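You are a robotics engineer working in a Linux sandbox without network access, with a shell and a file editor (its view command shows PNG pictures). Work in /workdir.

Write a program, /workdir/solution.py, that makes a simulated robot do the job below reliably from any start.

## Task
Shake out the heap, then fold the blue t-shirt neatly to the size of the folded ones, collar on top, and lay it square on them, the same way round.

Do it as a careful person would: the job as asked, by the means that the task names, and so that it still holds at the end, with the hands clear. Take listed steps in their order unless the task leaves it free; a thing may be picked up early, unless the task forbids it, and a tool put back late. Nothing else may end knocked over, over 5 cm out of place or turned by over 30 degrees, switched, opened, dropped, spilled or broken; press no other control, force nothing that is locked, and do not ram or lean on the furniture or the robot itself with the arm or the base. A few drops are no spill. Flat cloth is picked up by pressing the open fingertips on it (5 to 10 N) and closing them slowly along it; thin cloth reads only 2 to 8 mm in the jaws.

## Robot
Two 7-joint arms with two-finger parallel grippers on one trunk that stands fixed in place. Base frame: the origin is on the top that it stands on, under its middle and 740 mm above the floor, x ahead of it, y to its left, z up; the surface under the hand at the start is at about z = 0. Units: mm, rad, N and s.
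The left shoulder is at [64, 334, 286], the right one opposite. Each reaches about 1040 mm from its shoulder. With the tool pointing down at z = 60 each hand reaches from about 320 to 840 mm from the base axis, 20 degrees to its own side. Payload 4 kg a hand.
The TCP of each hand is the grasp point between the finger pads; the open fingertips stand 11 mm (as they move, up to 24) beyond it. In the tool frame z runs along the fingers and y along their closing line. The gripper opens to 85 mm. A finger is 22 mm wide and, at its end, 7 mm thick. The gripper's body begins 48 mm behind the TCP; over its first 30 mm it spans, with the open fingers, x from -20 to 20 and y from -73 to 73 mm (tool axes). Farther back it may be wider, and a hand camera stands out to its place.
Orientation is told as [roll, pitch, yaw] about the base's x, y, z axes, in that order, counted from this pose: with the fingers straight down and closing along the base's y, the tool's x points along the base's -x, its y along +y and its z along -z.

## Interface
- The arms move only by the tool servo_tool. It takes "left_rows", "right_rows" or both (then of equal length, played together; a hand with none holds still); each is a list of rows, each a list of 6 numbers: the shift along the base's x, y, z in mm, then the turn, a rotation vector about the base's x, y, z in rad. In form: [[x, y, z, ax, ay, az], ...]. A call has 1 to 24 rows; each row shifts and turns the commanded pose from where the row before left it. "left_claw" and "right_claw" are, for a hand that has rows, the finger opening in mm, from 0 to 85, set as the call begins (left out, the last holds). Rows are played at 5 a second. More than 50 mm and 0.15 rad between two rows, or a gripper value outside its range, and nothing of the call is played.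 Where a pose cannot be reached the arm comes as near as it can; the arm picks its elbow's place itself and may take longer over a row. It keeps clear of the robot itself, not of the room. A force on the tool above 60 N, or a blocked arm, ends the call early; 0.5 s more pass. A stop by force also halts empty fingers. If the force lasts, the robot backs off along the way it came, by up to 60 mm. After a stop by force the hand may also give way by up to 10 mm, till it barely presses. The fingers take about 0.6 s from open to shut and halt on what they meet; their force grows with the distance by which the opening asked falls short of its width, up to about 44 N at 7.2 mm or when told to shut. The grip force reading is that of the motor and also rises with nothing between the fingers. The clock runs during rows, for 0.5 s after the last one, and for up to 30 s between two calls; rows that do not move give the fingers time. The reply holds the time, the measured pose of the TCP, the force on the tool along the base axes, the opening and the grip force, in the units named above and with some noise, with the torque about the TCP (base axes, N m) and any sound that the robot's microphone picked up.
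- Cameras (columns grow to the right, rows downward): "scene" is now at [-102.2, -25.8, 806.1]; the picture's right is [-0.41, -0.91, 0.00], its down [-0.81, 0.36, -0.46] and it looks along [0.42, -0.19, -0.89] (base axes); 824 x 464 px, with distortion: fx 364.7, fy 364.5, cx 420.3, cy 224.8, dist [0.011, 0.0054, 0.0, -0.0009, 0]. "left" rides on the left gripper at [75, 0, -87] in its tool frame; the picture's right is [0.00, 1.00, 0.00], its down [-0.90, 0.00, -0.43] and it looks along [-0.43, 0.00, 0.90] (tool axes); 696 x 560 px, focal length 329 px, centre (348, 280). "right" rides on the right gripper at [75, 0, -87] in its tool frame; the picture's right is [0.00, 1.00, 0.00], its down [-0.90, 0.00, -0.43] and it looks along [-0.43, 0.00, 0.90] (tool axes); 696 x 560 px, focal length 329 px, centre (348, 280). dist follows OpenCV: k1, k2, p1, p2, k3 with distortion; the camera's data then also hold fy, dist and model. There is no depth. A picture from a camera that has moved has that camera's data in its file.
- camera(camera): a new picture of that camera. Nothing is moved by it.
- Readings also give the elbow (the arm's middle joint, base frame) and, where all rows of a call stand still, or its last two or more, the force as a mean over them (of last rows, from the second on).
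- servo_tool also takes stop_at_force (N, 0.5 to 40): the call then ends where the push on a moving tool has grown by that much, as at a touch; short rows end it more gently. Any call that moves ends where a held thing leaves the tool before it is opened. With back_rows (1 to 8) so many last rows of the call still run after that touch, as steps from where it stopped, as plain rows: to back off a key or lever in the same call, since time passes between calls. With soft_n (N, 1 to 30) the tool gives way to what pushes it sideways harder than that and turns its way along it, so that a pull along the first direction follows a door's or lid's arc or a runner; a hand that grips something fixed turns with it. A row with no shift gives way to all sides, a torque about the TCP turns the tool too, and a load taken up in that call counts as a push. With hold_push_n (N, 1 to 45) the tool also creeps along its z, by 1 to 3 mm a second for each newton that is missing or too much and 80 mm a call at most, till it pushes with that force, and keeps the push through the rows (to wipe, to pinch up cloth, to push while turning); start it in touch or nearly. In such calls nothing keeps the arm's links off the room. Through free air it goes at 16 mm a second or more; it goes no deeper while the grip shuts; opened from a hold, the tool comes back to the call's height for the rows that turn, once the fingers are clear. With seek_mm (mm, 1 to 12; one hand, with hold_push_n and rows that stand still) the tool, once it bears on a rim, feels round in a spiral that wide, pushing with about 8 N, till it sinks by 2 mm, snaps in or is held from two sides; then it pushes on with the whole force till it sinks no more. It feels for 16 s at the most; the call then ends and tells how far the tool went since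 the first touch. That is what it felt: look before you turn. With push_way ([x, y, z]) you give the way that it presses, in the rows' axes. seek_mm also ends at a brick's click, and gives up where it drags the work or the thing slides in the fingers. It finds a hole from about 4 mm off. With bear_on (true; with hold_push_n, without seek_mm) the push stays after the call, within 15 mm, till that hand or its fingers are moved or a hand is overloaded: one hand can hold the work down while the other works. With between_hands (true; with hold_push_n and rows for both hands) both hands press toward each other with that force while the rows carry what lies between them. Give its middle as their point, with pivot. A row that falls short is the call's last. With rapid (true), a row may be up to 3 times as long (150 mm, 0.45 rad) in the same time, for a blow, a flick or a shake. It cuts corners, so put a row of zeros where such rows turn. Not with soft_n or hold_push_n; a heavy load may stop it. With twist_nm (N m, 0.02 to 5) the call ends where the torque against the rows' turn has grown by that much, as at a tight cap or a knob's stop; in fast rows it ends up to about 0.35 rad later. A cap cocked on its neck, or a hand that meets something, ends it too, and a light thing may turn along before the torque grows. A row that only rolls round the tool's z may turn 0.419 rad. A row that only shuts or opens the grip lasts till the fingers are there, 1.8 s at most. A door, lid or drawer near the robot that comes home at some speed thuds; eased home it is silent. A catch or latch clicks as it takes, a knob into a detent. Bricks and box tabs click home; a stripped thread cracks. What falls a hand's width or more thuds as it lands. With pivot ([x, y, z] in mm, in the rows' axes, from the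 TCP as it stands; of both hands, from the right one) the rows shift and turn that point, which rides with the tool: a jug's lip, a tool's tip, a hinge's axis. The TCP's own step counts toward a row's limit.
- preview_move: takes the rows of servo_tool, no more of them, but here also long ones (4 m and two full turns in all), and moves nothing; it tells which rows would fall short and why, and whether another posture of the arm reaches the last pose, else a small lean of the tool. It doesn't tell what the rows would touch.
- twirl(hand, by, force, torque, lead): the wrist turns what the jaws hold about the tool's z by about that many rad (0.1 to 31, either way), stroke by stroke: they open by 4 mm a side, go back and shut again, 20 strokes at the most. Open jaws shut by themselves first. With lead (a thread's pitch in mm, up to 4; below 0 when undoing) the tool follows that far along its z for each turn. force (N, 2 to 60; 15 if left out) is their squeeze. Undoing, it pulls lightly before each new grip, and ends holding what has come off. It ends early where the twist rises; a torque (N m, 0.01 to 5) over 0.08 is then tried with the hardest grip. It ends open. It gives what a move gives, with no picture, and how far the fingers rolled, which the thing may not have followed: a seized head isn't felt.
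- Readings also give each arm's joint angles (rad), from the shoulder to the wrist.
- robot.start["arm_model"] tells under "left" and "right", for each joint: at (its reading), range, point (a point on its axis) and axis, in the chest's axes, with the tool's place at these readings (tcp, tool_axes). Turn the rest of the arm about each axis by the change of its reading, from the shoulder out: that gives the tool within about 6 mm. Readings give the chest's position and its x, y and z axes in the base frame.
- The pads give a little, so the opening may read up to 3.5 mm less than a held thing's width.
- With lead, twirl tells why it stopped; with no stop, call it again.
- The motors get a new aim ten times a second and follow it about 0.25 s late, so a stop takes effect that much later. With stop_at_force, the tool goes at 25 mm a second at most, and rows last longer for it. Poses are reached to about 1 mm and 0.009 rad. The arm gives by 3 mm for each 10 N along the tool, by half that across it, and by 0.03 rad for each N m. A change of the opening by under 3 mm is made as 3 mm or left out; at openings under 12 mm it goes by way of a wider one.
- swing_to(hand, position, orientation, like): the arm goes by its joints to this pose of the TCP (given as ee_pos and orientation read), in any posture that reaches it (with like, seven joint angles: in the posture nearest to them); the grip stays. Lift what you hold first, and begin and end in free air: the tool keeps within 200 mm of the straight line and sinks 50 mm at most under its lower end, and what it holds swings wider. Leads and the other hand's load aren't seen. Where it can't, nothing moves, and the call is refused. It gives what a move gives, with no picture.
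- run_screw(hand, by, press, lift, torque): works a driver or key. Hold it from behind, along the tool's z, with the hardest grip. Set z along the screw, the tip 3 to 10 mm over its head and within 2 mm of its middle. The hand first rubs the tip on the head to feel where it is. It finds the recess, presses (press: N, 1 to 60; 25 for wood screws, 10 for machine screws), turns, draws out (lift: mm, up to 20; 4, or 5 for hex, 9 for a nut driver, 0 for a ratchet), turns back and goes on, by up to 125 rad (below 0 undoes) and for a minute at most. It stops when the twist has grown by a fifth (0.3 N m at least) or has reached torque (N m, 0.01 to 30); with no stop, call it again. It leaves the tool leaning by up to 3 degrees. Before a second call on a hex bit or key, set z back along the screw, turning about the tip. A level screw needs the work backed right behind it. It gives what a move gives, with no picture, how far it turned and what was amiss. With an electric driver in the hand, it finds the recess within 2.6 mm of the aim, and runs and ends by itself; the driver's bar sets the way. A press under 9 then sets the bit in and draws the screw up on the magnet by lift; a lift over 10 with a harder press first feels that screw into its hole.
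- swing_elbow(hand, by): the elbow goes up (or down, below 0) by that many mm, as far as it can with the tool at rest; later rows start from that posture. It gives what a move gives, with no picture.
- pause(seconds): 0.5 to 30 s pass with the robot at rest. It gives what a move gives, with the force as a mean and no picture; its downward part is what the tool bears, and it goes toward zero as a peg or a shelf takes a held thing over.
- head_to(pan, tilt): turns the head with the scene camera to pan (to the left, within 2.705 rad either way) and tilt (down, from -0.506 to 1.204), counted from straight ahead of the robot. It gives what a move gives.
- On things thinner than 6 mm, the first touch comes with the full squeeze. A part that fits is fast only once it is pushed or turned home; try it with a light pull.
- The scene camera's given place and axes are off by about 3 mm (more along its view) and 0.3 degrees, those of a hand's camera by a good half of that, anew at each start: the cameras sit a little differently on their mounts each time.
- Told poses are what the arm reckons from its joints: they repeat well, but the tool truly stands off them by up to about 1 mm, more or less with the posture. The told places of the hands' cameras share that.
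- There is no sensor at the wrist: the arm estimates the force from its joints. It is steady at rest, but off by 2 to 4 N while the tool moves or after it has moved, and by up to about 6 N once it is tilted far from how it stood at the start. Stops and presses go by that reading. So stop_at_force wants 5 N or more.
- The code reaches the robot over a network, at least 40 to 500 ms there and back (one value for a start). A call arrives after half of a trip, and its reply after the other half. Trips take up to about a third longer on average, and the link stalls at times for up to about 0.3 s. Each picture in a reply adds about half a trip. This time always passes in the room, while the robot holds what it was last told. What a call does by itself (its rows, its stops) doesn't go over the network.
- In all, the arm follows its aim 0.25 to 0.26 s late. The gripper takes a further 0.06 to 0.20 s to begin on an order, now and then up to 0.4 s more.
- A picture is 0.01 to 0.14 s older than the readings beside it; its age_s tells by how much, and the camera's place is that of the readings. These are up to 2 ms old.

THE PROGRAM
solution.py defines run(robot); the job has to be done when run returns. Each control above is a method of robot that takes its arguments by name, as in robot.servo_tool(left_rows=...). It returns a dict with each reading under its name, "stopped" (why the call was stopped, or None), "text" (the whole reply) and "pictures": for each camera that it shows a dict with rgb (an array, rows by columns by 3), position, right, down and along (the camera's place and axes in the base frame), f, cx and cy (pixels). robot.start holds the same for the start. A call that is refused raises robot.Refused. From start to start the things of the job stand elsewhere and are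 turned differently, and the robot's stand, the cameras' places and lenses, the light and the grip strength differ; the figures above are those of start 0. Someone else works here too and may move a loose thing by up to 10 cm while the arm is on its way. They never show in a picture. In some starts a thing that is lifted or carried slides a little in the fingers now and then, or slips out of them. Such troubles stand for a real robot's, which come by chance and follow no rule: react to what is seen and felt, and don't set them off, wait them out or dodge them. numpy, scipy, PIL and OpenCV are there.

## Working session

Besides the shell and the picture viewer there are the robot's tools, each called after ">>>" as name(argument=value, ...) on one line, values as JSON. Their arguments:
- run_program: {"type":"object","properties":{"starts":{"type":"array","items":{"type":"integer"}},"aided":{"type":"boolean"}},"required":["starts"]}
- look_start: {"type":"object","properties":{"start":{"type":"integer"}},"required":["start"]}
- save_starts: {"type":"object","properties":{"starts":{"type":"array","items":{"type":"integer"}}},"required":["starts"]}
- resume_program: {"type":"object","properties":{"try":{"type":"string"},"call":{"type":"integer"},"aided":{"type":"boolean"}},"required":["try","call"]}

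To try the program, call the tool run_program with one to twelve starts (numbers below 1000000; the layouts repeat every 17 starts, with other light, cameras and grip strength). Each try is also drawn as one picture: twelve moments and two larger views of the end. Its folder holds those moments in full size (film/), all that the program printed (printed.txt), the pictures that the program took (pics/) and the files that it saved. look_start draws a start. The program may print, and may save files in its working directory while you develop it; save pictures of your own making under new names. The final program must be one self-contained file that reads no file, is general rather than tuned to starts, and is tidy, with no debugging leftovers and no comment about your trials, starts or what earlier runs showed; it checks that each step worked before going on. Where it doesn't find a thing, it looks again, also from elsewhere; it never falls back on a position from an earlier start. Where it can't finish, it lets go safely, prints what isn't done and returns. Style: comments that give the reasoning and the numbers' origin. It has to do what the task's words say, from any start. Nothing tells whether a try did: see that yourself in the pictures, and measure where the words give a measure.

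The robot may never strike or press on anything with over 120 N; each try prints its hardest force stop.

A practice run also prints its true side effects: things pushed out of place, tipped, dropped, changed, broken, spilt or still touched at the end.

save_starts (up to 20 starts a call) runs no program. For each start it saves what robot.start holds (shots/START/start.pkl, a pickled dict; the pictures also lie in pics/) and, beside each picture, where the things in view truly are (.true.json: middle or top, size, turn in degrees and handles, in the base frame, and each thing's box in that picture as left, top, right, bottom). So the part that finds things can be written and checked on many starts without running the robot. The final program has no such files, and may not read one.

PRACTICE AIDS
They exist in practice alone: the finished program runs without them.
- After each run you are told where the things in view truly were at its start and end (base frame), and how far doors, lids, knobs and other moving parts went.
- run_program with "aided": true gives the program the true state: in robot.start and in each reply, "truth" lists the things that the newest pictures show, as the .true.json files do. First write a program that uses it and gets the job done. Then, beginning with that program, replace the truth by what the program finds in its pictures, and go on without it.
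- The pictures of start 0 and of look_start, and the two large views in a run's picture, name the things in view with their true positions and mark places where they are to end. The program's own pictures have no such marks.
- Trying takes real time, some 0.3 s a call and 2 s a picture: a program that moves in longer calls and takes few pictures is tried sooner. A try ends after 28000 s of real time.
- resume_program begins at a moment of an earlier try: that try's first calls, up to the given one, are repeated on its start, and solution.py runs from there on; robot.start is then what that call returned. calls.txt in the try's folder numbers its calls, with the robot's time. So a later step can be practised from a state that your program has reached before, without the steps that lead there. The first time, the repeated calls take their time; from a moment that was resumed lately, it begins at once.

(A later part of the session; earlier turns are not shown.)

```bash
cd /workdir && sed -n 1,420p src/c_job.py
```

```text
AT_TABLE = (-0.2, 1.05)
AT_HANGING = (-0.15, 0.7)
PARK = {'left': np.array([470.0, 330.0, 330.0]), 'right': np.array([470.0, -480.0, 330.0])}
GRIP = {'left': 197.0, 'right': 148.0}
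TAPER = {'left': 15, 'right': 44}
SHIFT = {'left': -18, 'right': -3}
PATIENCE = 290  # dbg


class Job:
    def __init__(self, robot):
        self.robot = robot
        self.arms = Arms(robot)
        self.eyes = Eyes(robot)

    # Looking

    def park(self, hands=HANDS):
        for hand in hands:
            self.arms.swing(hand, PARK[hand], inward(hand, 20))

    def look_down(self, spot):
        turn = inward('left', 10)
        self.arms.go('left', at(spot, 440) - turn @ HAND_CAMERA, turn)
        return self.eyes.look('left')

    def survey(self):
        eyes = self.eyes
        self.park()
        view = eyes.scene(*AT_TABLE)
        eyes.calibrate('scene', view, (X > 50) & (X < 480) & (Y > -350))
        top = view.table_top()
        for hand in HANDS:
            near = eyes.look(hand)
            eyes.calibrate(hand, near, opened(top, 8))
        rough, fine = table_corner(top), table_corner(near.table_top())
        eyes.shift['scene'] = fine - rough if np.abs(fine - rough).max() < 20 else np.zeros(2)
        view.origin += at(eyes.shift['scene'], 0)
        self.far, self.right = rough + eyes.shift['scene']
        things = blobs(self.cloth_plan(view, 4), 2500)
        if len(things) < 2:
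            raise Trouble('the heap and the pile are not both seen')
        self.pile = max(things[:2], key=filled)
        print('table', self.far, self.right, eyes.shift, 'fill', [(round(filled(t), 2), *box_of(t)[:2]) for t in things])  # dbg
        self.measure_pile()

    def measure_pile(self):
        middle, near = box_of(self.pile)[0], grown(self.pile, 30)
        views = [self.look_down(middle + [ahead, 0]) for ahead in (90, -10)]
        inner = PLAN[depth_in(self.pile) > 35]

        def likeness(z):
            return np.corrcoef([v.sample(v.hue[..., 1], np.c_[inner, np.full(len(inner), z)], 0) for v in views])[0, 1]
        self.height = max(np.arange(10.0, 120), key=likeness)
        top = largest(self.cloth_plan(views[1], self.height - 4) & near, 'the pile')
        middle, sizes, angle = box_of(top)
        printed = (views[1].plan(views[1].printed(), self.height) > 0.5) & top
        if area(printed) < 1500:
            raise Trouble('the print on the pile is not seen')
        k = max(range(4), key=lambda k: (PLAN[printed].mean(0) - middle) @ heading(angle + k * np.pi / 2))
        self.length, self.width = sizes[k % 2] + 8, sizes[1 - k % 2] + 4
        down = heading(angle + k * np.pi / 2)
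        self.goal = Axes(middle - down * self.length / 2, np.radians(bearing(down) + 90))
        self.print_at = self.goal.into(PLAN[printed].mean(0))
        print('pile', middle, bearing(down), self.width, self.length, self.height, likeness(self.height), self.print_at, area(printed))  # dbg

    def cloth_plan(self, view, z):
        blue = opened(view.plan(view.blue, z, -1) > 0, 2)
        return ndimage.binary_fill_holes(closed(blue, 2)) & (Y > self.right - 80) & (X < self.far + 180)

    def shirt_plan(self, view, z):
        return largest(opened(self.cloth_plan(view, z) & ~grown(self.pile, 8), 3), 'the shirt')

    def look_at_table(self, z=4.0):
        """The scene camera's view and the shirt in it. Follows the pile if someone has moved it."""
        view = self.eyes.scene(*AT_TABLE)
        middle, sizes, _ = box_of(self.pile)
        for thing in blobs(self.cloth_plan(view, 4), 8000):
            place, size, _ = box_of(thing)
            if 15 < np.linalg.norm(place - middle) < 130 and np.abs(np.sort(size) - np.sort(sizes)).max() < 15 and filled(thing) > 0.8:
                self.pile = thing
                print('pile moved', place)  # dbg
        return view, self.shirt_plan(view, z)

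    # Shaking out

    def pick_up(self):
        """Takes the shirt where it lies thickest and says with which hand."""
        arms = self.arms
        try:
            shirt = self.look_at_table(30)[1] & ~grown(self.pile, 35) & (X < self.far - 20) & (Y > self.right + 20)
        except Trouble:
            shirt = np.zeros_like(self.pile)
        depth = depth_in(shirt)
        on_table = shirt.any() and depth.max() > 12
        spot = PLAN[blobs(depth > 0.8 * depth.max(), 1)[0]].mean(0) if on_table else box_of(self.pile)[0]
        floor = 0 if on_table else self.height + 10
        hand = 'right' if spot[1] < 0 else 'left'
        turn = arms.reachable(hand, at(spot, floor + 15), inward(hand, 0, 20) @ LEANS)
        arms.go(hand, at(spot, 250) + [120, 0, 0], turn, claw=50)
        for z in (60, 35, 12) if on_table and area(shirt) < 80000 else ():
            arms.go(hand, at(spot, z), turn, claw=50)
            if arms.close(hand):
                break
            arms.open([hand], 50)
        else:
            arms.pinch({hand: (spot, -90 * SIDE[hand])}, spot + [20, 0], stack=floor)
        arms.go(hand, at(spot, floor + 250) + [60, 0, 0])
        return hand

    def hang_pose(self, hand, ahead=0.45):
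        return np.array([min(400.0, self.far - 120), -40.0, 855.0]), frame([ahead, -0.87 * SIDE[hand], -0.2], UP)

    def hang_from(self, holder):
        arms, free = self.arms, OTHER[holder]
        if free in arms.holding:
            arms.open([free], 85)
            place, turn = arms.pose(free)
            arms.go(free, place - 70 * turn[:, 2])
        top, turn = self.hang_pose(holder)
        waiting = at(top, 420) + [100, SIDE[free] * 290, 0], frame([0.2, -SIDE[free], 0], UP)
        arms.move({holder: [(top, turn)], free: [waiting]})

    def lowest_tip(self, views, top):
        points = np.moveaxis(np.mgrid[-170:171:4, -170:171:4, -620:-150:3], 0, -1).reshape(-1, 3) + top
        for view, cloth, margin in views:
            points = points[view.off(cloth, points) < margin]
        if len(points) < 50:
            raise Trouble('the hanging shirt is not seen')
        low = np.sort(points[:, 2])[5]
        lowest = points[points[:, 2] <= low + 3.5]
        seed = lowest[np.argmin(np.linalg.norm(lowest - lowest.mean(0), axis=1))]
        tip = points[(points[:, 2] < low + 10) & (np.linalg.norm(points[:, :2] - seed[:2], axis=1) < 35)]
        print('tip', tip.mean(0).round(), low, 'spread', np.ptp(tip, axis=0), len(tip))  # dbg
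        return at(tip.mean(0), low + 2)

    def take_lowest(self, holder, depth):
        arms, eyes, free = self.arms, self.eyes, OTHER[holder]
        top, turn = arms.place(holder), frame([-0.3, -SIDE[free], 0.05], UP)
        way, views = turn[:, 2], []

        def look_from(place):
            arms.go(free, place - 62 * UP, turn, claw=85)
            view = eyes.look(free)
            views.insert(0, (view, view.hanging(), 1.5))
        view = eyes.scene(*AT_HANGING)
        sheet = np.moveaxis(np.mgrid[0:1, -100:101:5, -620:-150:4], 0, -1).reshape(-1, 3) + top
        seen = sheet[view.off(view.hanging(), sheet) < 1]
        if len(seen) < 20:
            raise Trouble('the hanging shirt is not seen')
        for ahead in (135, -5):
            look_from(at(top, np.sort(seen[:, 2])[3] + 20) + [ahead, 190 * SIDE[free], 0])
        view = eyes.scene(*AT_HANGING)
        views.append((view, view.cloth(), 8))
        look_from(self.lowest_tip(views, top) - 105 * at(way, 0))
        grasp = self.lowest_tip(views, top) + depth * UP + (TIP + 3) * way
        arms.move({free: [(grasp - 90 * way, turn), (grasp, turn)]}, step=30)
        if not arms.close(free):
            arms.open([free], 85)
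            arms.go(free, grasp - 150 * way)
            return None
        return top[2] - grasp[2]

    def hand_over(self, old, length):
        new = OTHER[old]
        span = max(0.7 * length, 200) - 40
        level = at(self.hang_pose(new)[0], 620) + [0, SIDE[new] * 0.3 * span, 0]
        aside = level + [0, SIDE[old] * span, -40]
        self.arms.move({new: [(level, frame([0.2, -SIDE[new], -0.2], UP))],
                        old: [(aside, frame([0.4, -SIDE[old], -0.5], UP))]})
        self.hang_from(new)

    def shake_out(self, holder):
        """Hand over hand to the lowest tip, until two opposite tips are held. Gives their distance."""
        self.hang_from(holder)
        grips = misses = 0
        while misses < 4:
            self.arms.shake(90)
            length = self.take_lowest(holder, 10 + 6 * min(misses, 2))
            print('length', length)  # dbg
            if length is None:
                misses += 1
                self.arms.go(holder, *self.hang_pose(holder, (0.45, 1.4, 0.0)[misses % 3]))
            elif (grips >= 1 and length > 440) or (grips >= 2 and length > 400) or grips >= 4:
                return length
            else:
                self.hand_over(holder, length)
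                holder, grips, misses = OTHER[holder], grips + 1, 0
        raise Trouble('the hanging shirt could not be gripped')

    def lay_diagonal(self, span):
        arms = self.arms
        middle = np.clip(Y[self.pile].min() - 275, self.right + 195, self.right + 265)

        def both(x, z, tilt, ahead=0):
            return {h: [([x, middle + SIDE[h] * span / 2, max(z, 60 * SIDE[h])], inward(h, tilt, ahead))] for h in HANDS}
        arms.move(both(420, 485, 55))
        arms.shake(70)
        end = self.far - 85
        start = max(end - 330, 200)
        legs = both(start, 365, 45, 15), both(start + 50, 250, 40), both(end, 20, 35)
        arms.move({h: sum((leg[h] for leg in legs), []) for h in HANDS})
        arms.let_go(['left'], 50)
        self.park(['left'])

    def take_sleeve(self):
        """The left hand pinches the laid shirt's free sleeve. Says whether the right one holds the hem."""
        arms, shirt = self.arms, self.look_at_table()[1]
        miss, side, axes = free_sleeve(shirt)
        found = miss < 2.6 and 25 < side * (np.degrees(axes.angle) - 90) < 70
        print('diagonal', miss, side, axes.origin, np.degrees(axes.angle), area(shirt))  # dbg
        if found:
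            spot = axes.out(SLEEVE_GRIP * [side, 1])
            azimuth = min(70, bearing(axes.out(OUTLINE[4] * [side, 1]) - axes.out(OUTLINE[3] * [side, 1])))
        else:
            spot, azimuth = corner(shirt, (Y > self.right + 100) & (X > 135), [-1, 0], HOLD), -90
        if azimuth > 0:
            arms.go('left', at(spot, 250) + [150, 100, 0], downward(10))
        arms.pinch({'left': (spot, azimuth)}, PLAN[shirt].mean(0), lean=9 if azimuth < 0 else -9)
        arms.go('left', at(spot, 130))
        if azimuth > 0:
            arms.go('left', at(spot, 300) + [150, 0, 0], downward(0))
        return found and side < 0 and area(shirt) > 68000

    # Laying flat

    def sag(self):
        """How far the held edge hangs under the line between the hands."""
        view, (left, right) = self.eyes.scene(*AT_HANGING), map(self.arms.place, HANDS)
        cloth, plumb = view.cloth(), np.outer(np.arange(120), -UP)
        return np.median([np.argmax(view.sample(cloth, left + k * (right - left) + plumb, 0) > 0.5) for k in (0.5, 0.6, 0.7)])

    def hold_side(self, span):
        """Holds the shirt up by sleeve and hem, spreads the hands till it is taut and shakes it. Gives the span."""
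        arms, rise = self.arms, {h: GRIP[h] - GRIP['right'] for h in HANDS}

        def spread():
            return {h: [([400, -335 + (h == 'left') * span, 500 + rise[h]], inward(h, 40))] for h in HANDS}
        arms.move({h: [([400, arms.place(h)[1], 330 + rise[h]], inward(h, 30))] + path for h, path in spread().items()})
        for _ in range(2):
            sag = self.sag()
            print('sag', sag, span)  # dbg
            if sag < 8:
                break
            span += min(6 + 8 * sag ** 2 / (3 * span), 22)
            arms.move(spread())
        arms.shake(60)
        print('sag', self.sag(), span, 'shaken')  # dbg
        return span

    def lay_side(self, span, brush=False):
        collar = min(Y[self.pile].min() - 10, self.right + LENGTH + 45)
        foot = np.clip(self.far - 360, 165, 200)
        stations = [(150, -28), (160, 30), (300, 45), (300, -28)] * brush
        stations += [(90, -28), (105, 10), (foot, 40), (foot + 155, 190)]
        nearest, ahead = {'left': 90, 'right': 195}, {'left': 0.04, 'right': 0.075}
        places = {}
        for h in HANDS:
            drop = GRIP[h] + OUTLINE[:, 0].max()
            places[h] = np.array([(max(x, nearest[h]), collar - SLEEVE_GRIP[1], drop - down)
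                                  for x, down in stations + [(foot + drop - 46, drop - 16)]])
        offset = ((places['left'] - places['right']) ** 2).sum(1)
        places['right'][:, 1] -= np.sqrt(span ** 2 + (GRIP['left'] - GRIP['right']) ** 2 - offset)
        self.arms.move({h: [(p, inward(h, 15 + p[2] / 20, ahead[h] * p[2] - 10)) for p in places[h]] for h in HANDS})
        return self.laid(Axes([foot + 230, collar - 15], 0))

    def laid(self, guess):
        """Finds the laid shirt's frame, how far its edges are off a flat shirt's, and whether the print shows."""
        view, shirt = self.look_at_table()
        depth, hem = depth_in(shirt), guess.out(NEAR_CORNER)
        near = np.linalg.norm(PLAN - hem, axis=2) < 110 + max(0, -lookup(depth, [hem])[0])
        axes, _ = fit_edge(shirt, np.r_[COLLAR_EDGE, NEAR_EDGE], np.arange(-16, 17, 4), NEAR_CORNER, near)
        misses = [np.percentile(np.abs(lookup(depth, axes.out(edge), -99)), 85) for edge in (NEAR_EDGE, COLLAR_EDGE)]
        misses.append(max(0, axes.into(PLAN[shirt])[:, 0].min() + 250))
        printed = area((view.plan(view.printed()) > 0.5) & shirt)
        print('laid', axes.origin, round(np.degrees(axes.angle), 1), 'print', printed, 'near/collar/sleeve', np.round(misses), 'grips', [axes.into(self.arms.place(h)[:2]) for h in HANDS])  # dbg
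        return axes, misses, printed > 1500

    def pull_straight(self, axes):
        """Drags the laid shirt till it is taut across and square to the table."""
        arms = self.arms
        ends = axes.out([[0, 0], [0, LENGTH]])[:, 0]
        goal = Axes([max(self.far - 20 - self.width / 2, ends.max()), axes.origin[1]], 0)
        spots = {h: axes.into(arms.place(h)[:2]) for h in HANDS}
        arms.move({h: [(at(goal.out([max(u, GRIP[h] - 10), v]), 16), None)] for h, (u, v) in spots.items()})
        return self.laid(goal)

    def take_near_side(self, axes, at_tip):
        """Pinches the near sleeve, at its tip or on its top edge, and the near hem corner."""
        shirt = self.look_at_table()[1] & (Y > self.right + 2)
        v = axes.into(PLAN)[..., 1]
        sleeve = (v < 230) if at_tip else (np.abs(v - SLEEVE_GRIP[1]) < 3)
        spots = {'left': corner(shirt, sleeve & (X > 135), -axes.u - 0.3 * axes.v, 14 if at_tip else 11),
                 'right': corner(shirt, v > 300, -axes.u + axes.v, HOLD)}
        self.arms.pinch({h: (spots[h], bearing(SIDE[h] * axes.v)) for h in HANDS}, axes.out([0, 300]), 9 if at_tip else 21)
        print('near', {h: axes.into(self.arms.place(h)[:2]) for h in HANDS})  # dbg

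    def turn_over(self, axes):
        """Lets go of the far side and takes the near one. Gives the span to hold it with."""
        arms = self.arms
        arms.move({h: [(arms.place(h) + [-25, 0, 55], None), ([self.far - 45, arms.place(h)[1], 55], None)] for h in HANDS})
        arms.let_go(HANDS, 50)
        self.take_near_side(axes, False)
        return (arms.place('right') - arms.place('left'))[:2] @ axes.v + 12

    def lay_flat(self):
        """Lays the shirt and turns it over until it lies flat on its front. Gives its frame, or None."""
        span = 355.0
        for turns in range(6):
            for brush in (False, True):
                span = self.hold_side(span)
                axes, (side, collar, sleeve), front = self.lay_side(span, brush)
                usable = turns and not front and max(side, collar) < 20
                if not usable or sleeve < 45:
                    break
            if side > 45 or collar > 100:
                break
            if usable:
                axes, (side, collar, sleeve), _ = self.pull_straight(axes)
                if max(side, collar) < 11 + turns and sleeve < 45:
                    return axes
            if self.arms.last['time_s'] > PATIENCE: break  # dbg
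            span = self.turn_over(axes)
        self.hold_side(span)
        return None

    def open_out(self):
        holder = self.pick_up()
        for _ in range(5):
            self.lay_diagonal(max(self.shake_out(holder) - 22, 220))
            axes = self.lay_flat() if self.take_sleeve() else None
            if axes:
                return axes
            holder = 'left'
            if self.arms.last['time_s'] > PATIENCE - 60: break  # dbg
        raise Trouble('the shirt would not lie flat')

    # Folding

    def fold_side(self, axes, side):
        """Carries the held sleeve and hem corner over the crease on that side of u."""
        arms, paths = self.arms, {}
        for h in HANDS:
            start, v = axes.into(arms.place(h)[:2])
            flap = side * (start - SHIFT[h]) - (self.width / 2 - TAPER[h])
            land = start - side * (2 * flap - 10)
            lean = -np.degrees(np.arcsin(arms.pose(h)[1][1, 2])) * SIDE[h]
            paths[h] = [(at(axes.out([start + k * (land - start), v]), 14 + lift * flap),
                         inward(h, lean, (0 if side > 0 else 28) * k))
                        for k, lift in ((0.2, 0.45), (0.5, 0.7), (0.8, 0.45), (1.0, 0.0))]
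        arms.move(paths, step=30)
        arms.let_go(HANDS)

    def fold_half(self, axes):
        arms = self.arms
        self.park()
        self.look_down(axes.out([0, 200])); self.park(['left'])  # dbg
        shirt = self.look_at_table(10)[1]
        axes, length, widths = centred(shirt, axes)
        if abs(length - LENGTH) > 30 or not -45 < widths.max() - self.width < 20 or widths.min() < 0.5 * self.width:
            raise Trouble(f'the sides did not fold straight ({length:.0f} by {widths.min():.0f} to {widths.max():.0f} mm)')
        spots = end_corners(shirt & (Y > self.right + 2), axes, 20)
        arms.pinch({h: (axes.out(spots[h]), bearing(SIDE[h] * axes.v)) for h in HANDS}, axes.out([0, LENGTH / 2]), 15, 3)
        fold = self.length + 9
        arc = [(0.08, 0.25), (0.25, 0.6), (0.5, 0.85), (0.8, 0.5), (1.0, 0.0)]
        arms.move({h: [(at(axes.out([u, v + k * (2 * (fold - v) + 25)]), 22 + lift * (v - fold)), arms.pose(h)[1]) for k, lift in arc]
                   for h, (u, v) in spots.items()})
        arms.let_go(HANDS)
        return axes

    # Stacking

    def take_folded(self, axes):
        self.park()
        self.look_at_table()
        shirt = self.shirt_plan(self.look_down(axes.out([0, self.length / 2])), 12)
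        _, length, widths = centred(shirt, axes)
        if not -35 < length - self.length < 20 or not -45 < widths.max() - self.width < 20:
            raise Trouble(f'the folded shirt is not the size of the others ({length:.0f} by {widths.max():.0f} mm)')
        self.measure_pile()
        self.look_down(axes.out([0, self.length / 2]))
        spots = end_corners(shirt, axes, 28)
        self.arms.pinch({h: (axes.out(spots[h]), bearing(SIDE[h] * axes.u)) for h in HANDS}, axes.out([0, self.length / 2]), 27, 5)

    def stack(self, axes):
        arms, goal = self.arms, self.goal
        across = (arms.place('right') - arms.place('left')) * [0.5, 0.5, 0]
        turns = {h: arms.pose(h)[1] for h in HANDS}
        hang = self.height + self.length - 15
        first, last = max(-18, (175 - goal.origin[0]) / goal.v[0]), self.length - HOLD - 2
        turned = np.radians(bearing(-goal.u) - bearing(across))
        lifted = (arms.place('left') + across)[:2] - 60 * axes.v
        stations = [(lifted, 110, 0, 0), (lifted, hang + 30, 0, 0)]
        stations += [(lifted + k * (goal.out([0, 370 - goal.origin[0]]) - lifted), hang + 40, k, 15 * k) for k in (0.25, 0.5, 0.75, 1)]
        stations += [(goal.out([0, first]), hang + 15, 1, 30), (goal.out([0, last]), self.height + 15, 1, 30)]
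        paths = {h: [] for h in HANDS}
        for middle, z, k, lean in stations:
            spin = Rotation.from_rotvec(at(goal.u, 0) * np.radians(lean)) * Rotation.from_rotvec(UP * k * turned)
            for h in HANDS:
                paths[h].append((at(middle, z) - SIDE[h] * spin.apply(across) * [1, 1, 0], spin.as_matrix() @ turns[h]))
        arms.move({h: path[:-1] for h, path in paths.items()})
        arms.move({h: path[-1:] for h, path in paths.items()}, step=25)
        arms.let_go(HANDS)
        self.park()

    def check_stack(self):
        goal = self.goal
        view = self.look_down(goal.out([0, self.length / 2]))
        top = largest(self.cloth_plan(view, self.height + 12) & grown(self.pile, 120), 'the pile')
        u, v = goal.into(PLAN[top]).T
        over = np.array([-u.min() - self.width / 2, u.max() - self.width / 2, -v.min(), v.max() - self.length])
        printed = (view.plan(view.printed(), self.height + 32) > 0.5) & top
        off = goal.into(PLAN[printed].mean(0)) - self.print_at if area(printed) > 1500 else np.full(2, np.inf)
        print('check over', over, 'print off', off, area(printed))  # dbg
        self.park(['left'])
        if over.max() > 22 or np.abs(off).max() > 40:
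            raise Trouble('the shirt does not lie square on the pile')

    def fold_and_stack(self):
        axes = self.open_out()
```

```bash
cd /workdir && sed -n 421,900p src/c_job.py
```

```text
        self.fold_side(axes, 1)
        self.take_near_side(axes, True)
        self.fold_side(axes, -1)
        axes = self.fold_half(axes)
        self.take_folded(axes)
        self.stack(axes)
        self.check_stack()

    def put_down(self):
        """Lowers whatever is held onto the clear middle of the table, lets go and parks."""
        arms = self.arms
        try:
            if arms.holding:
                arms.move({h: [(at(arms.place(h), max(arms.place(h)[2], 280)), None)] for h in HANDS}, slack=80)
                apart = {h: 90 if len(arms.holding) == 2 else 0 if h in arms.holding else 330 for h in HANDS}
                arms.move({h: [([self.far - 200, -150 + SIDE[h] * apart[h], z if h in arms.holding else 330], inward(h, 30))
                               for z in (max(arms.place(h)[2], 330), 140)] for h in HANDS}, slack=80)
        except (Trouble, self.robot.Refused) as trouble:
            print(f'While putting the shirt down: {trouble}.')
        arms.open(HANDS, 50)
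        for hand in HANDS:
            try:
                arms.go(hand, arms.place(hand) + max(0, 250 - arms.place(hand)[2]) * UP, slack=80)
            except (Trouble, self.robot.Refused) as trouble:
                print(f'While lifting the {hand} hand: {trouble}.')
        self.park()


def run(robot):
    job = Job(robot)
    job.survey()
    for _ in range(5):
        try:
            job.fold_and_stack()
            print('The shirt lies folded on the pile.')
            return
        except (Trouble, robot.Refused) as trouble:
            print(f'Starting again: {trouble}.')
            job.put_down()
        if job.arms.last['time_s'] > 200: break  # dbg
    print('Not done: the shirt is not folded on the pile.')
```

```bash
cd /workdir && cat dev/flips.py && echo ------- && cat dev/fake.py && echo ------ && cat dev/tail.py && echo ----- && cat dev/build.py && echo ---- && cat dev/sum.sh dev/res.sh dev/x7.py && ls runs | tail -40
```

```text
exec(open('dev/fake.py').read())
import sys,glob,re
rows=[]
for d in sorted(sum((glob.glob('runs/'+r+'*') for r in sys.argv[1:]),[]),key=lambda d:(d[:8],int(d.split('start')[1]))):
  log=open(d+'/log.txt').read().split('\n'); P={int(f.split('/p')[-1][:3]):f for f in glob.glob(d+'/p*_scene.pkl')}
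  for sf in sorted(glob.glob(d+'/s*_hold_side.st')):
    job=Job(Fake()); st=load_state(job,sf); n=int(sf.split('/s')[-1][:3])
    before=pic(P[max(k for k in P if k<=n)])
    after=[k for k in sorted(P) if k>n and pic(P[k])['tag']!='hold_side'][:1]
    if before['tag'] not in('take_near_side',) or not after: continue
    a=pic(P[after[0]])
    if a['tag']!='lay_side': continue
    g=st['aim']['left'][0][:2]; t=before['truth']; C=np.array(t['own_corners'])[:,:2]; N=np.array(t['neck'][:2])
    k=2+np.argmin(C[2:,0]); dt=np.linalg.norm(C[k]-g); dn=np.linalg.norm(N-g)
    i=[j for j,l in enumerate(log) if l.startswith('== hold_side @%d'%n)][0]
    nxt=[l for l in log[i:] if l.startswith('laid')][0]; v=list(map(float,re.findall(r'-?\d+\.\d*',nxt)))
    t=a['truth']; C=np.array(t['own_corners'])[:,:2]; N=np.array(t['neck'][:2]); hand=np.array(a['hands']['left'][0][:2])+[4,-6.5]; hr=np.array(a['hands']['right'][0][:2])+[4,6.5]
    hem=C[np.argmin(C[:2,0])]; tip=C[5-k]
    rows.append((dt,dn,'%s %3d tip %3.0f neck %3.0f | span %3.0f ang %5.1f miss %2.0f %2.0f %2.0f u %3.0f v %3.0f | hand-neck %s neck-hem %3.0f neck-tip %3.0f open %.2f %s'%(d[5:],n,dt,dn,hand[1]-hr[1],v[2],v[4],v[5],v[6],v[7],v[8],(hand-N).round(),np.linalg.norm(N-hem),np.linalg.norm(N-tip),t['lies_open'],'F' if v[3]>1500 else 'B')))
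for r in sorted(rows,key=lambda r:(r[2][:3],r[1]-r[0])): print(r[2])
-------
# kinematic stand-in for the robot: checks reach along the rows
exec(open('/workdir/dev/load.py').read())
import kin
np.set_printoptions(precision=1,suppress=True,linewidth=200)
class Fake:
    Refused=RuntimeError
    def __init__(s,start=0):
        s.start=pickle.load(open(f'/workdir/shots/{start}/start.pkl','rb')); s.A={h:kin.Arm(s.start,h) for h in HANDS}
        s.q={h:np.array(s.start[h+'_joint angles']) for h in HANDS}; s.t=0; s.verbose=True
    def rep(s):
        r={'stopped':None,'time_s':s.t}
        for h in HANDS:
            t,R,_,_=s.A[h].fk(s.q[h]); r[h+'_ee_pos']=t; r[h+'_orientation']=Rotation.from_matrix(R@LEVEL_TOOL).as_euler('xyz'); r[h+'_opening']=3; r[h+'_mean force']=[0,0,0]
        return r
    def swivel(s,h):
        t,R,P,_=s.A[h].fk(s.q[h]); S,E,W=P[1],P[3],P[5]; n=unit(W-S); up=unit(UP-n*n[2])
        return np.degrees(np.arctan2((E-S)@np.cross(up,n),(E-S)@up))
    def gap(s):
        pts={}
        for h in HANDS:
            t,R,P,_=s.A[h].fk(s.q[h]); pts[h]=np.concatenate([np.linspace(P[0],P[1],5),np.linspace(P[1],P[3],10),np.linspace(P[3],P[5],10),np.linspace(P[5],t-70*R[:,2],8),[t+R@[75,0,-87]]])
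        return np.linalg.norm(pts['left'][:,None]-pts['right'][None],axis=2).min()
    def servo_tool(s,**k):
        hs=[h for h in HANDS if h+'_rows' in k]; n=len(k[hs[0]+'_rows']); s.t+=0.2*n+0.8; assert n<=24
        pose={h:s.A[h].fk(s.q[h])[:2] for h in hs}; worst={h:0 for h in hs}; lim={h:np.zeros(7) for h in hs}; gap=1e3
        for i in range(n):
            for h in hs:
                row=np.array(k[h+'_rows'][i]); f=3 if k.get('rapid') else 1
                assert np.linalg.norm(row[:3])<=50*f and np.linalg.norm(row[3:])<=0.15*f,row
                pose[h]=(pose[h][0]+row[:3],Rotation.from_rotvec(row[3:]).as_matrix()@pose[h][1])
                s.q[h],e=kin.ik(s.A[h],*pose[h],s.q[h]); worst[h]=max(worst[h],e); lim[h]=np.maximum(lim[h],np.abs(s.q[h])/s.A[h].rng[:,1])
            gap=min(gap,s.gap())
        for h in hs:
            bad=worst[h]>0.01 or lim[h].max()>0.985 or gap<100
            if s.verbose or bad: print('  ',h[0],n,pose[h][0].round(),'fingers',(pose[h][1][:,2]*100).round(),'q',s.q[h],'sw %.0f gap %.0f'%(s.swivel(h),gap),'LIMIT %s e %.2f'%(np.flatnonzero(lim[h]>0.985)+1,worst[h]) if bad else '')
        return s.rep()
    def swing_to(s,hand,position,orientation,like):
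        R=Rotation.from_euler('xyz',orientation).as_matrix()@LEVEL_TOOL; rg=np.random.default_rng(0); out=[]
        for i in range(12):
            q,e=kin.ik(s.A[hand],np.array(position),R,np.array(like)+(i>0)*rg.normal(0,0.6,7))
            if e<1e-3: out.append(q)
        s.q[hand]=min(out,key=lambda q:np.linalg.norm(q-like)); s.t+=3
        if s.verbose: print('   swing',hand[0],np.round(position),s.q[hand],'sw %.0f'%s.swivel(hand))
        return s.rep()
    def pause(s,seconds): return s.rep()
    def head_to(s,**k): return s.rep()
def load_state(job,f):
    st=pickle.loads(zlib.decompress(open(glob.glob(f)[0],'rb').read())); job.__dict__.update({k:Axes(*v[1:]) if isinstance(v,tuple) and isinstance(v[0],str) else v for k,v in st['job'].items()}); job.eyes.table_hue=st['hue']; job.eyes.shift=st.get('shift',{}); return st
def surveyed(d):
    s=int(d.split('start')[1]); job=Job(Fake(s)); job.robot.verbose=False
    seq=iter(sorted(glob.glob(d+'/p*.pkl'))); job.robot.camera=lambda camera:{'pictures':{camera:pic(next(seq))}}
    import io,contextlib
    job.measure_pile=lambda:None
    with contextlib.redirect_stdout(io.StringIO()): job.survey()
    del job.measure_pile
    return job
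import functools,subprocess
surveyed=functools.lru_cache(None)(surveyed)
def picks(run,tags,cam='scene'): return subprocess.getoutput(f'python3 /workdir/dev/pick.py {run} {tags} {cam}').split()
------

# ---------------- development wrapper ----------------
import time as _time, pickle as _pickle, base64 as _b64, traceback as _tb, zlib as _zlib
_LOG=open('log.txt','w',buffering=1); _print=print; _T0=_time.time()
np.set_printoptions(precision=1,suppress=True,linewidth=200)
def print(*a): _print(*a,file=_LOG)
class Proxy:
    def __init__(s,r,n0): s._r=r; s.start=r.start; s.Refused=r.Refused; s.n=n0; s.truth=None; s.last=r.start; s.stage=''
    def __getattr__(s,name):
        f=getattr(s._r,name)
        def call(**kw):
            s.n+=1
            try: rep=f(**kw)
            except s.Refused as e:
                print('#%d'%s.n,name,'REFUSED',e); raise
            if 'left_ee_pos' in rep: s.last=rep
            nrows=max([len(v) for k,v in kw.items() if k.endswith('_rows')]+[0])
            print('#%d'%s.n,name,'t',rep.get('time_s'),'real %.0f'%(_time.time()-_T0),{k:(v if not isinstance(v,list) else np.round(v,2).tolist()) for k,v in kw.items() if not k.endswith('_rows')},nrows,'STOP %s'%rep['stopped'] if rep.get('stopped') else '')
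            for h in('left','right'):
                if h+'_ee_pos' in rep and (h+'_rows' in kw or kw.get('hand')==h): print('     ',h[0],rep[h+'_ee_pos'],'F',rep.get(h+'_mean force') or rep[h+'_ft_force'],'op',rep[h+'_opening'],rep[h+'_grip_force'],np.round(rep[h+'_joint angles'],1).tolist())
            for l in rep['text'].split('\n'):
                if not l.startswith(('left_','right_','chest','head','time_s','truth','taken','left joints','right joints')) and l.strip(): print('      >>',l[:260])
            for t in rep.get('truth') or []:
                if t['name']=='blue t-shirt':
                    s.truth=t
                    if name=='camera': print('      truth',t['own_corners'],t['neck'],t['lies_open'],t['top_z'])
            for c,p in (rep.get('pictures') or {}).items():
                _pickle.dump(dict(p,truth=s.truth,alltruth=rep.get('truth'),tag=s.stage,hands={h:(s.last[h+'_ee_pos'],s.last[h+'_orientation']) for h in('left','right')}),open('p%03d_%s.pkl'%(s.n,c),'wb'))
            return rep
        return call
def _pack(x): return ('AXES',x.origin,x.angle) if isinstance(x,Axes) else x
def _unpack(x): return Axes(*x[1:]) if isinstance(x,tuple) and isinstance(x[0],str) and x[0]=='AXES' else x
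def _state(job):
    return dict(job={k:_pack(v) for k,v in job.__dict__.items() if k not in('robot','arms','eyes')},hue=job.eyes.table_hue,shift=job.eyes.shift,head=job.eyes.head,holding=job.arms.holding,aim=job.arms.aim)
def _wrap(name):
    f=getattr(Job,name)
    def g(self,*a,**k):
        r=self.robot; print('== %s @%d'%(name,r.n),[x for x in a if isinstance(x,(str,float,int))]); old=r.stage; r.stage=name
        try: open('s%03d_%s.st'%(r.n,name),'wb').write(_zlib.compress(_pickle.dumps(dict(_state(self),args=[('AXES',x.origin,x.angle) if isinstance(x,Axes) else x for x in a],kw=k))))
        except Exception as e: print('no state',e)
        try: return f(self,*a,**k)
        finally: r.stage=old
    setattr(Job,name,g)
for _n in STAGES:
    if hasattr(Job,_n): _wrap(_n)
_run=run
def run(robot):
    global START
    r=Proxy(robot,0); job=None
    try:
        if not STATES and 'experiment' not in globals(): _run(r)
        else:
            st={}
            if STATES:
                first=robot.start
                if 'left_ee_pos' not in first: first=r.pause(seconds=0.5)
                r.start=r.last=dict(first,**MODEL)
                def miss(s):
                    aim=_pickle.loads(_zlib.decompress(_b64.b64decode(s[3])))['aim']
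                    return abs(s[0]-first['time_s'])+sum(np.abs(aim[h][0]-first[h+'_ee_pos']).sum() for h in HANDS)/10
                t,n,START,blob=min(STATES,key=miss); r.n+=n; print('resumed',t,n,START,first['time_s'])
                st=_pickle.loads(_zlib.decompress(_b64.b64decode(blob)))
            job=Job(r)
            if st: job.__dict__.update({k:_unpack(v) for k,v in st['job'].items()}); job.eyes.table_hue=st['hue']; job.eyes.shift=st.get('shift',{}); job.eyes.head=st['head']; job.arms.holding=st['holding']; job.arms.aim=st['aim']
            experiment(job,*[Axes(*x[1:]) if isinstance(x,tuple) and x[0]=='AXES' else x for x in st.get('args',())])
    except Exception:
        print(_tb.format_exc()); _print(_tb.format_exc()[-300:])
    if job is not None: open('s%03d_end.st'%r.n,'wb').write(_zlib.compress(_pickle.dumps(dict(_state(job),args=(),kw={}))))
    _print('calls',r.n,'t',r.last.get('time_s'),'real %.0f'%(_time.time()-_T0))
-----
import sys,glob,base64,re,os
# build.py [experiment.py] [state.st ...]
src=''.join(open(f).read() for f in sorted(glob.glob('/workdir/src/*.py')))
exp=''; states=[]
for a in sys.argv[1:]:
    if a.endswith('.py'): exp+=open(a).read()
    if a.endswith('.st'):
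        n=int(os.path.basename(a)[1:].split('_')[0]); t=0; d=os.path.dirname(a)
        for l in open(d+'/log.txt'):
            m=re.match(r'#(\d+) \w+ t ([\d.]+)',l)
            if m and int(m[1])<=n: t=float(m[2])
        states.append((t,n,int(d.split('start')[1]),base64.b64encode(open(a,'rb').read()).decode())); print(a,t,n)
stages=open('/workdir/dev/stages.txt').read().split()
import pickle
st=pickle.load(open('/workdir/shots/0/start.pkl','rb'))
out=src+'\n'+exp+'\nSTAGES=%r\nSTATES=%r\nMODEL=%r\n'%(stages,states,{k:st[k] for k in('arm_model','chest position')})+open('/workdir/dev/tail.py').read()
open('/workdir/solution.py','w').write(out); compile(out,'s','exec'); print('built')
----
#!/bin/bash
for d in $(ls -d runs/$1* | sort -t t -k3 -n); do echo "--- $d"; awk '/^#[0-9]+ [a-z_]+ t [0-9]/{t=$4} /^(length|sag|diagonal|laid|check|Starting|While|Not done|The shirt|pile moved|Traceback|[A-Za-z]*Error)/{ if ($1=="length") printf "L%d ",$2; else if ($1=="sag") printf "s%d@%d ",$2,$3; else print "[" t "] " $0}' $d/log.txt | sed 's/array//g; s/np.float[0-9]*//g; s/near\/collar\/sleeve//; s/\.[0-9]\{3,\}//g; s/  */ /g' | cut -c1-170; done
#!/bin/bash
# res.sh run... : flat lay, strip, package and result of runs
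k=0
for r in "$@"; do
d=$(ls -d runs/$r*); k=$((k+1))
python3 - $d $k <<'P'
import sys,glob,pickle,os,subprocess,cv2,numpy as np
d,k=sys.argv[1:]
def tagged(cam,tag): return [f for f in sorted(glob.glob(d+f'/p*_{cam}.pkl')) if pickle.load(open(f,'rb'))['tag']==tag]
ims=[]
def top(f,box,z):
    subprocess.run(['python3','dev/top.py','/tmp/t.png','1','1.1',f],env=dict(os.environ,BOX=box,Z=str(z),GAIN='1.5')); ims.append(cv2.imread('/tmp/t.png'))
s=tagged('scene','pull_straight'); 
if s: top(s[-1],'180,580,-440,120',3)
s=tagged('left','fold_half')
if s: top(s[-1],'200,600,-440,120',10)
s=tagged('left','take_folded')
if s: top(s[-1],'200,600,-220,140',14)
s=tagged('left','check_stack')
if s:
    c=[a for a in pickle.load(open(s[-1],'rb'))['alltruth'] or [] if a['name'].startswith('folded')]
    c=c[0]['centre'] if c else pickle.load(open(s[-1],'rb'))['position']
    top(s[-1],'%d,%d,%d,%d'%(c[0]-200,c[0]+200,c[1]-180,c[1]+180),52)
h=min(i.shape[0] for i in ims); cv2.imwrite(f'/tmp/row{k}.png',np.hstack([i[:h] for i in ims]))
P
done
python3 - $k <<'P'
import sys,cv2,numpy as np
ims=[cv2.imread(f'/tmp/row{i+1}.png') for i in range(int(sys.argv[1]))]; w=max(i.shape[1] for i in ims)
cv2.imwrite('/tmp/a.png',np.vstack([np.pad(i,((0,0),(0,w-i.shape[1]),(0,0))) for i in ims]))
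P
def experiment(job):
    job.survey()
    for _ in range(2):
        stacked=False
        try:
            axes = job.open_out()
            job.fold_side(axes, 1)
            job.take_near_side(axes, True)
            job.fold_side(axes, -1)
            axes = job.fold_half(axes)
            job.take_folded(axes)
            job.stack(axes); stacked=True
            job.eyes.scene(0.45,1.1)
            job.check_stack()
            print('The shirt lies folded on the pile.')
        except (Trouble, job.robot.Refused) as trouble:
            print(f'Starting again: {trouble}.')
            job.put_down()
        if stacked or job.arms.last['time_s']>200: break
    if stacked and job.arms.last['time_s']<345:
        h=job.pick_up(); job.hang_from(h); job.eyes.scene(*AT_TABLE)
022_start7
022_start9
023_start0
023_start1
023_start12
023_start13
023_start2
023_start3
023_start5
023_start9
024_start0
024_start13
024_start3
024_start5
025_start13
026_start13
027_start34
027_start35
027_start36
027_start37
027_start38
027_start39
027_start40
027_start41
027_start42
027_start43
027_start44
027_start45
028_start46
028_start47
028_start48
028_start49
028_start50
028_start51
028_start53
028_start54
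028_start55
028_start58
028_start59
028_start61
```

```bash
cd /workdir && cat dev/top.py dev/flare.py dev/pick.py dev/dry.py && df -h /workdir | tail -1
```

```text
import sys,pickle,cv2,numpy as np
sys.path.insert(0,'/workdir/dev')
from geo import *
from show import sheet
# top.py out cols scale files  (ortho views of the work area); env BOX
import os
x0,x1,y0,y1=map(float,os.environ.get('BOX','50,620,-480,200').split(','))
z=float(os.environ.get('Z',2))
out,cols,s=sys.argv[1],int(sys.argv[2]),float(sys.argv[3]); ims=[]
for f in sys.argv[4:]:
    p=pickle.load(open(f,'rb')); im=ortho(p,x0,x1,y0,y1,s,z)
    im=np.clip(im.astype(float)*float(os.environ.get('GAIN',1.4)),0,255).astype(np.uint8)
    im=grid(im,int(x0),int(x1),int(y0),int(y1),s)[:,:,::-1].copy()
    t=p.get('truth')
    if t:
        for k,c in enumerate(t['own_corners']+[t['neck']]):
            q=(int((y1-c[1])/s),int((x1-c[0])/s)); cv2.circle(im,q,2,(255,0,255),-1); cv2.putText(im,'0123N'[k],(q[0]+3,q[1]),0,0.4,(255,0,255),1)
    for a in p.get('alltruth') or []:
        if a['name'].startswith('folded') and a['centre'][2]>20:
            an=np.radians(a['yaw']); e1=np.array([np.cos(an),np.sin(an)])*a['size'][0]/2; e2=np.array([-np.sin(an),np.cos(an)])*a['size'][1]/2
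            q=np.array([np.array(a['centre'][:2])+i*e1+j*e2 for i,j in((1,1),(1,-1),(-1,-1),(-1,1))])
            cv2.polylines(im,[np.c_[(y1-q[:,1])/s,(x1-q[:,0])/s].astype(np.int32)],True,(0,0,255),1)
    cv2.putText(im,f.replace('runs/','').replace('.pkl','').replace('start','s')+' '+str(t['lies_open'] if t else ''),(3,im.shape[0]-5),0,0.42,(0,255,255),1); ims.append(im)
sheet(ims,cols,out)
exec(open('dev/fake.py').read())
import sys,glob
for d in sorted(sum((glob.glob('runs/'+r+'*') for r in sys.argv[1:]),[])):
  for sf in sorted(glob.glob(d+'/s*_check_stack.st')):
    job=Job(Fake()); st=load_state(job,sf); n=int(sf.split('/s')[-1][:3])
    f=[f for f in sorted(glob.glob(d+'/p*_left.pkl')) if int(f.split('/p')[-1][:3])>n][0]
    p=pic(f)
    view=View(p,st['hue']['left'])
    top=largest(job.cloth_plan(view,job.height+12)&grown(job.pile,120),'x')
    print(d,'width',job.width.round(),'len',job.length.round(),'h',job.height)
    profile(top,job.goal)
    if not p.get('truth'): continue
    print('   corners',[job.goal.into(c[:2]).round().tolist()+[c[2]] for c in p['truth']['own_corners']+[p['truth']['neck']]])
    print('   truth',{k:v for k,v in p['truth'].items() if k not in('own_corners','neck','box','name')})
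import sys,glob,pickle
# pick.py run tag [camera] -> files
run,tags=sys.argv[1],sys.argv[2].split(','); cam=sys.argv[3] if len(sys.argv)>3 else 'scene'
for d in sorted(glob.glob(f'/workdir/runs/{run}*'),key=lambda d:int(d.split('start')[1])):
    for f in sorted(glob.glob(d+f'/p*_{cam}.pkl')):
        if pickle.load(open(f,'rb'))['tag'] in tags: print(f.replace('/workdir/',''))
exec(open('dev/fake.py').read())
import sys
d=glob.glob('runs/'+(sys.argv[1] if len(sys.argv)>1 else '027_start40')+'*')[0]
files=[(f,pic(f)['tag'],f.split('_')[-1][:-4]) for f in sorted(glob.glob(d+'/p*.pkl'))]
r=Fake(int(d.split('start')[1])%17); r.verbose=len(sys.argv)>2; stage=['']; pos=[0]; lastpic={}
def wrap(name):
    f=getattr(Job,name)
    def g(self,*a,**k):
        stage.append(name)
        if r.verbose: print('==',name)
        try: return f(self,*a,**k)
        finally: stage.pop()
    setattr(Job,name,g)
for n in open('dev/stages.txt').read().split():
    if hasattr(Job,n): wrap(n)
def cam(camera):
    key=(stage[-1],camera)
    nxt=[i for i in range(pos[0],len(files)) if files[i][1:]==key]
    if nxt and (nxt[0]==pos[0] or key not in lastpic or lastpic.get('last')!=key): pos[0]=nxt[0]+1; lastpic[key]=files[nxt[0]][0]
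    lastpic['last']=key
    return {'pictures':{camera:pic(lastpic[key])}}
r.camera=cam
run(r); print(r.t)
/dev/vda        252G  5.9G   76G   8% /
```

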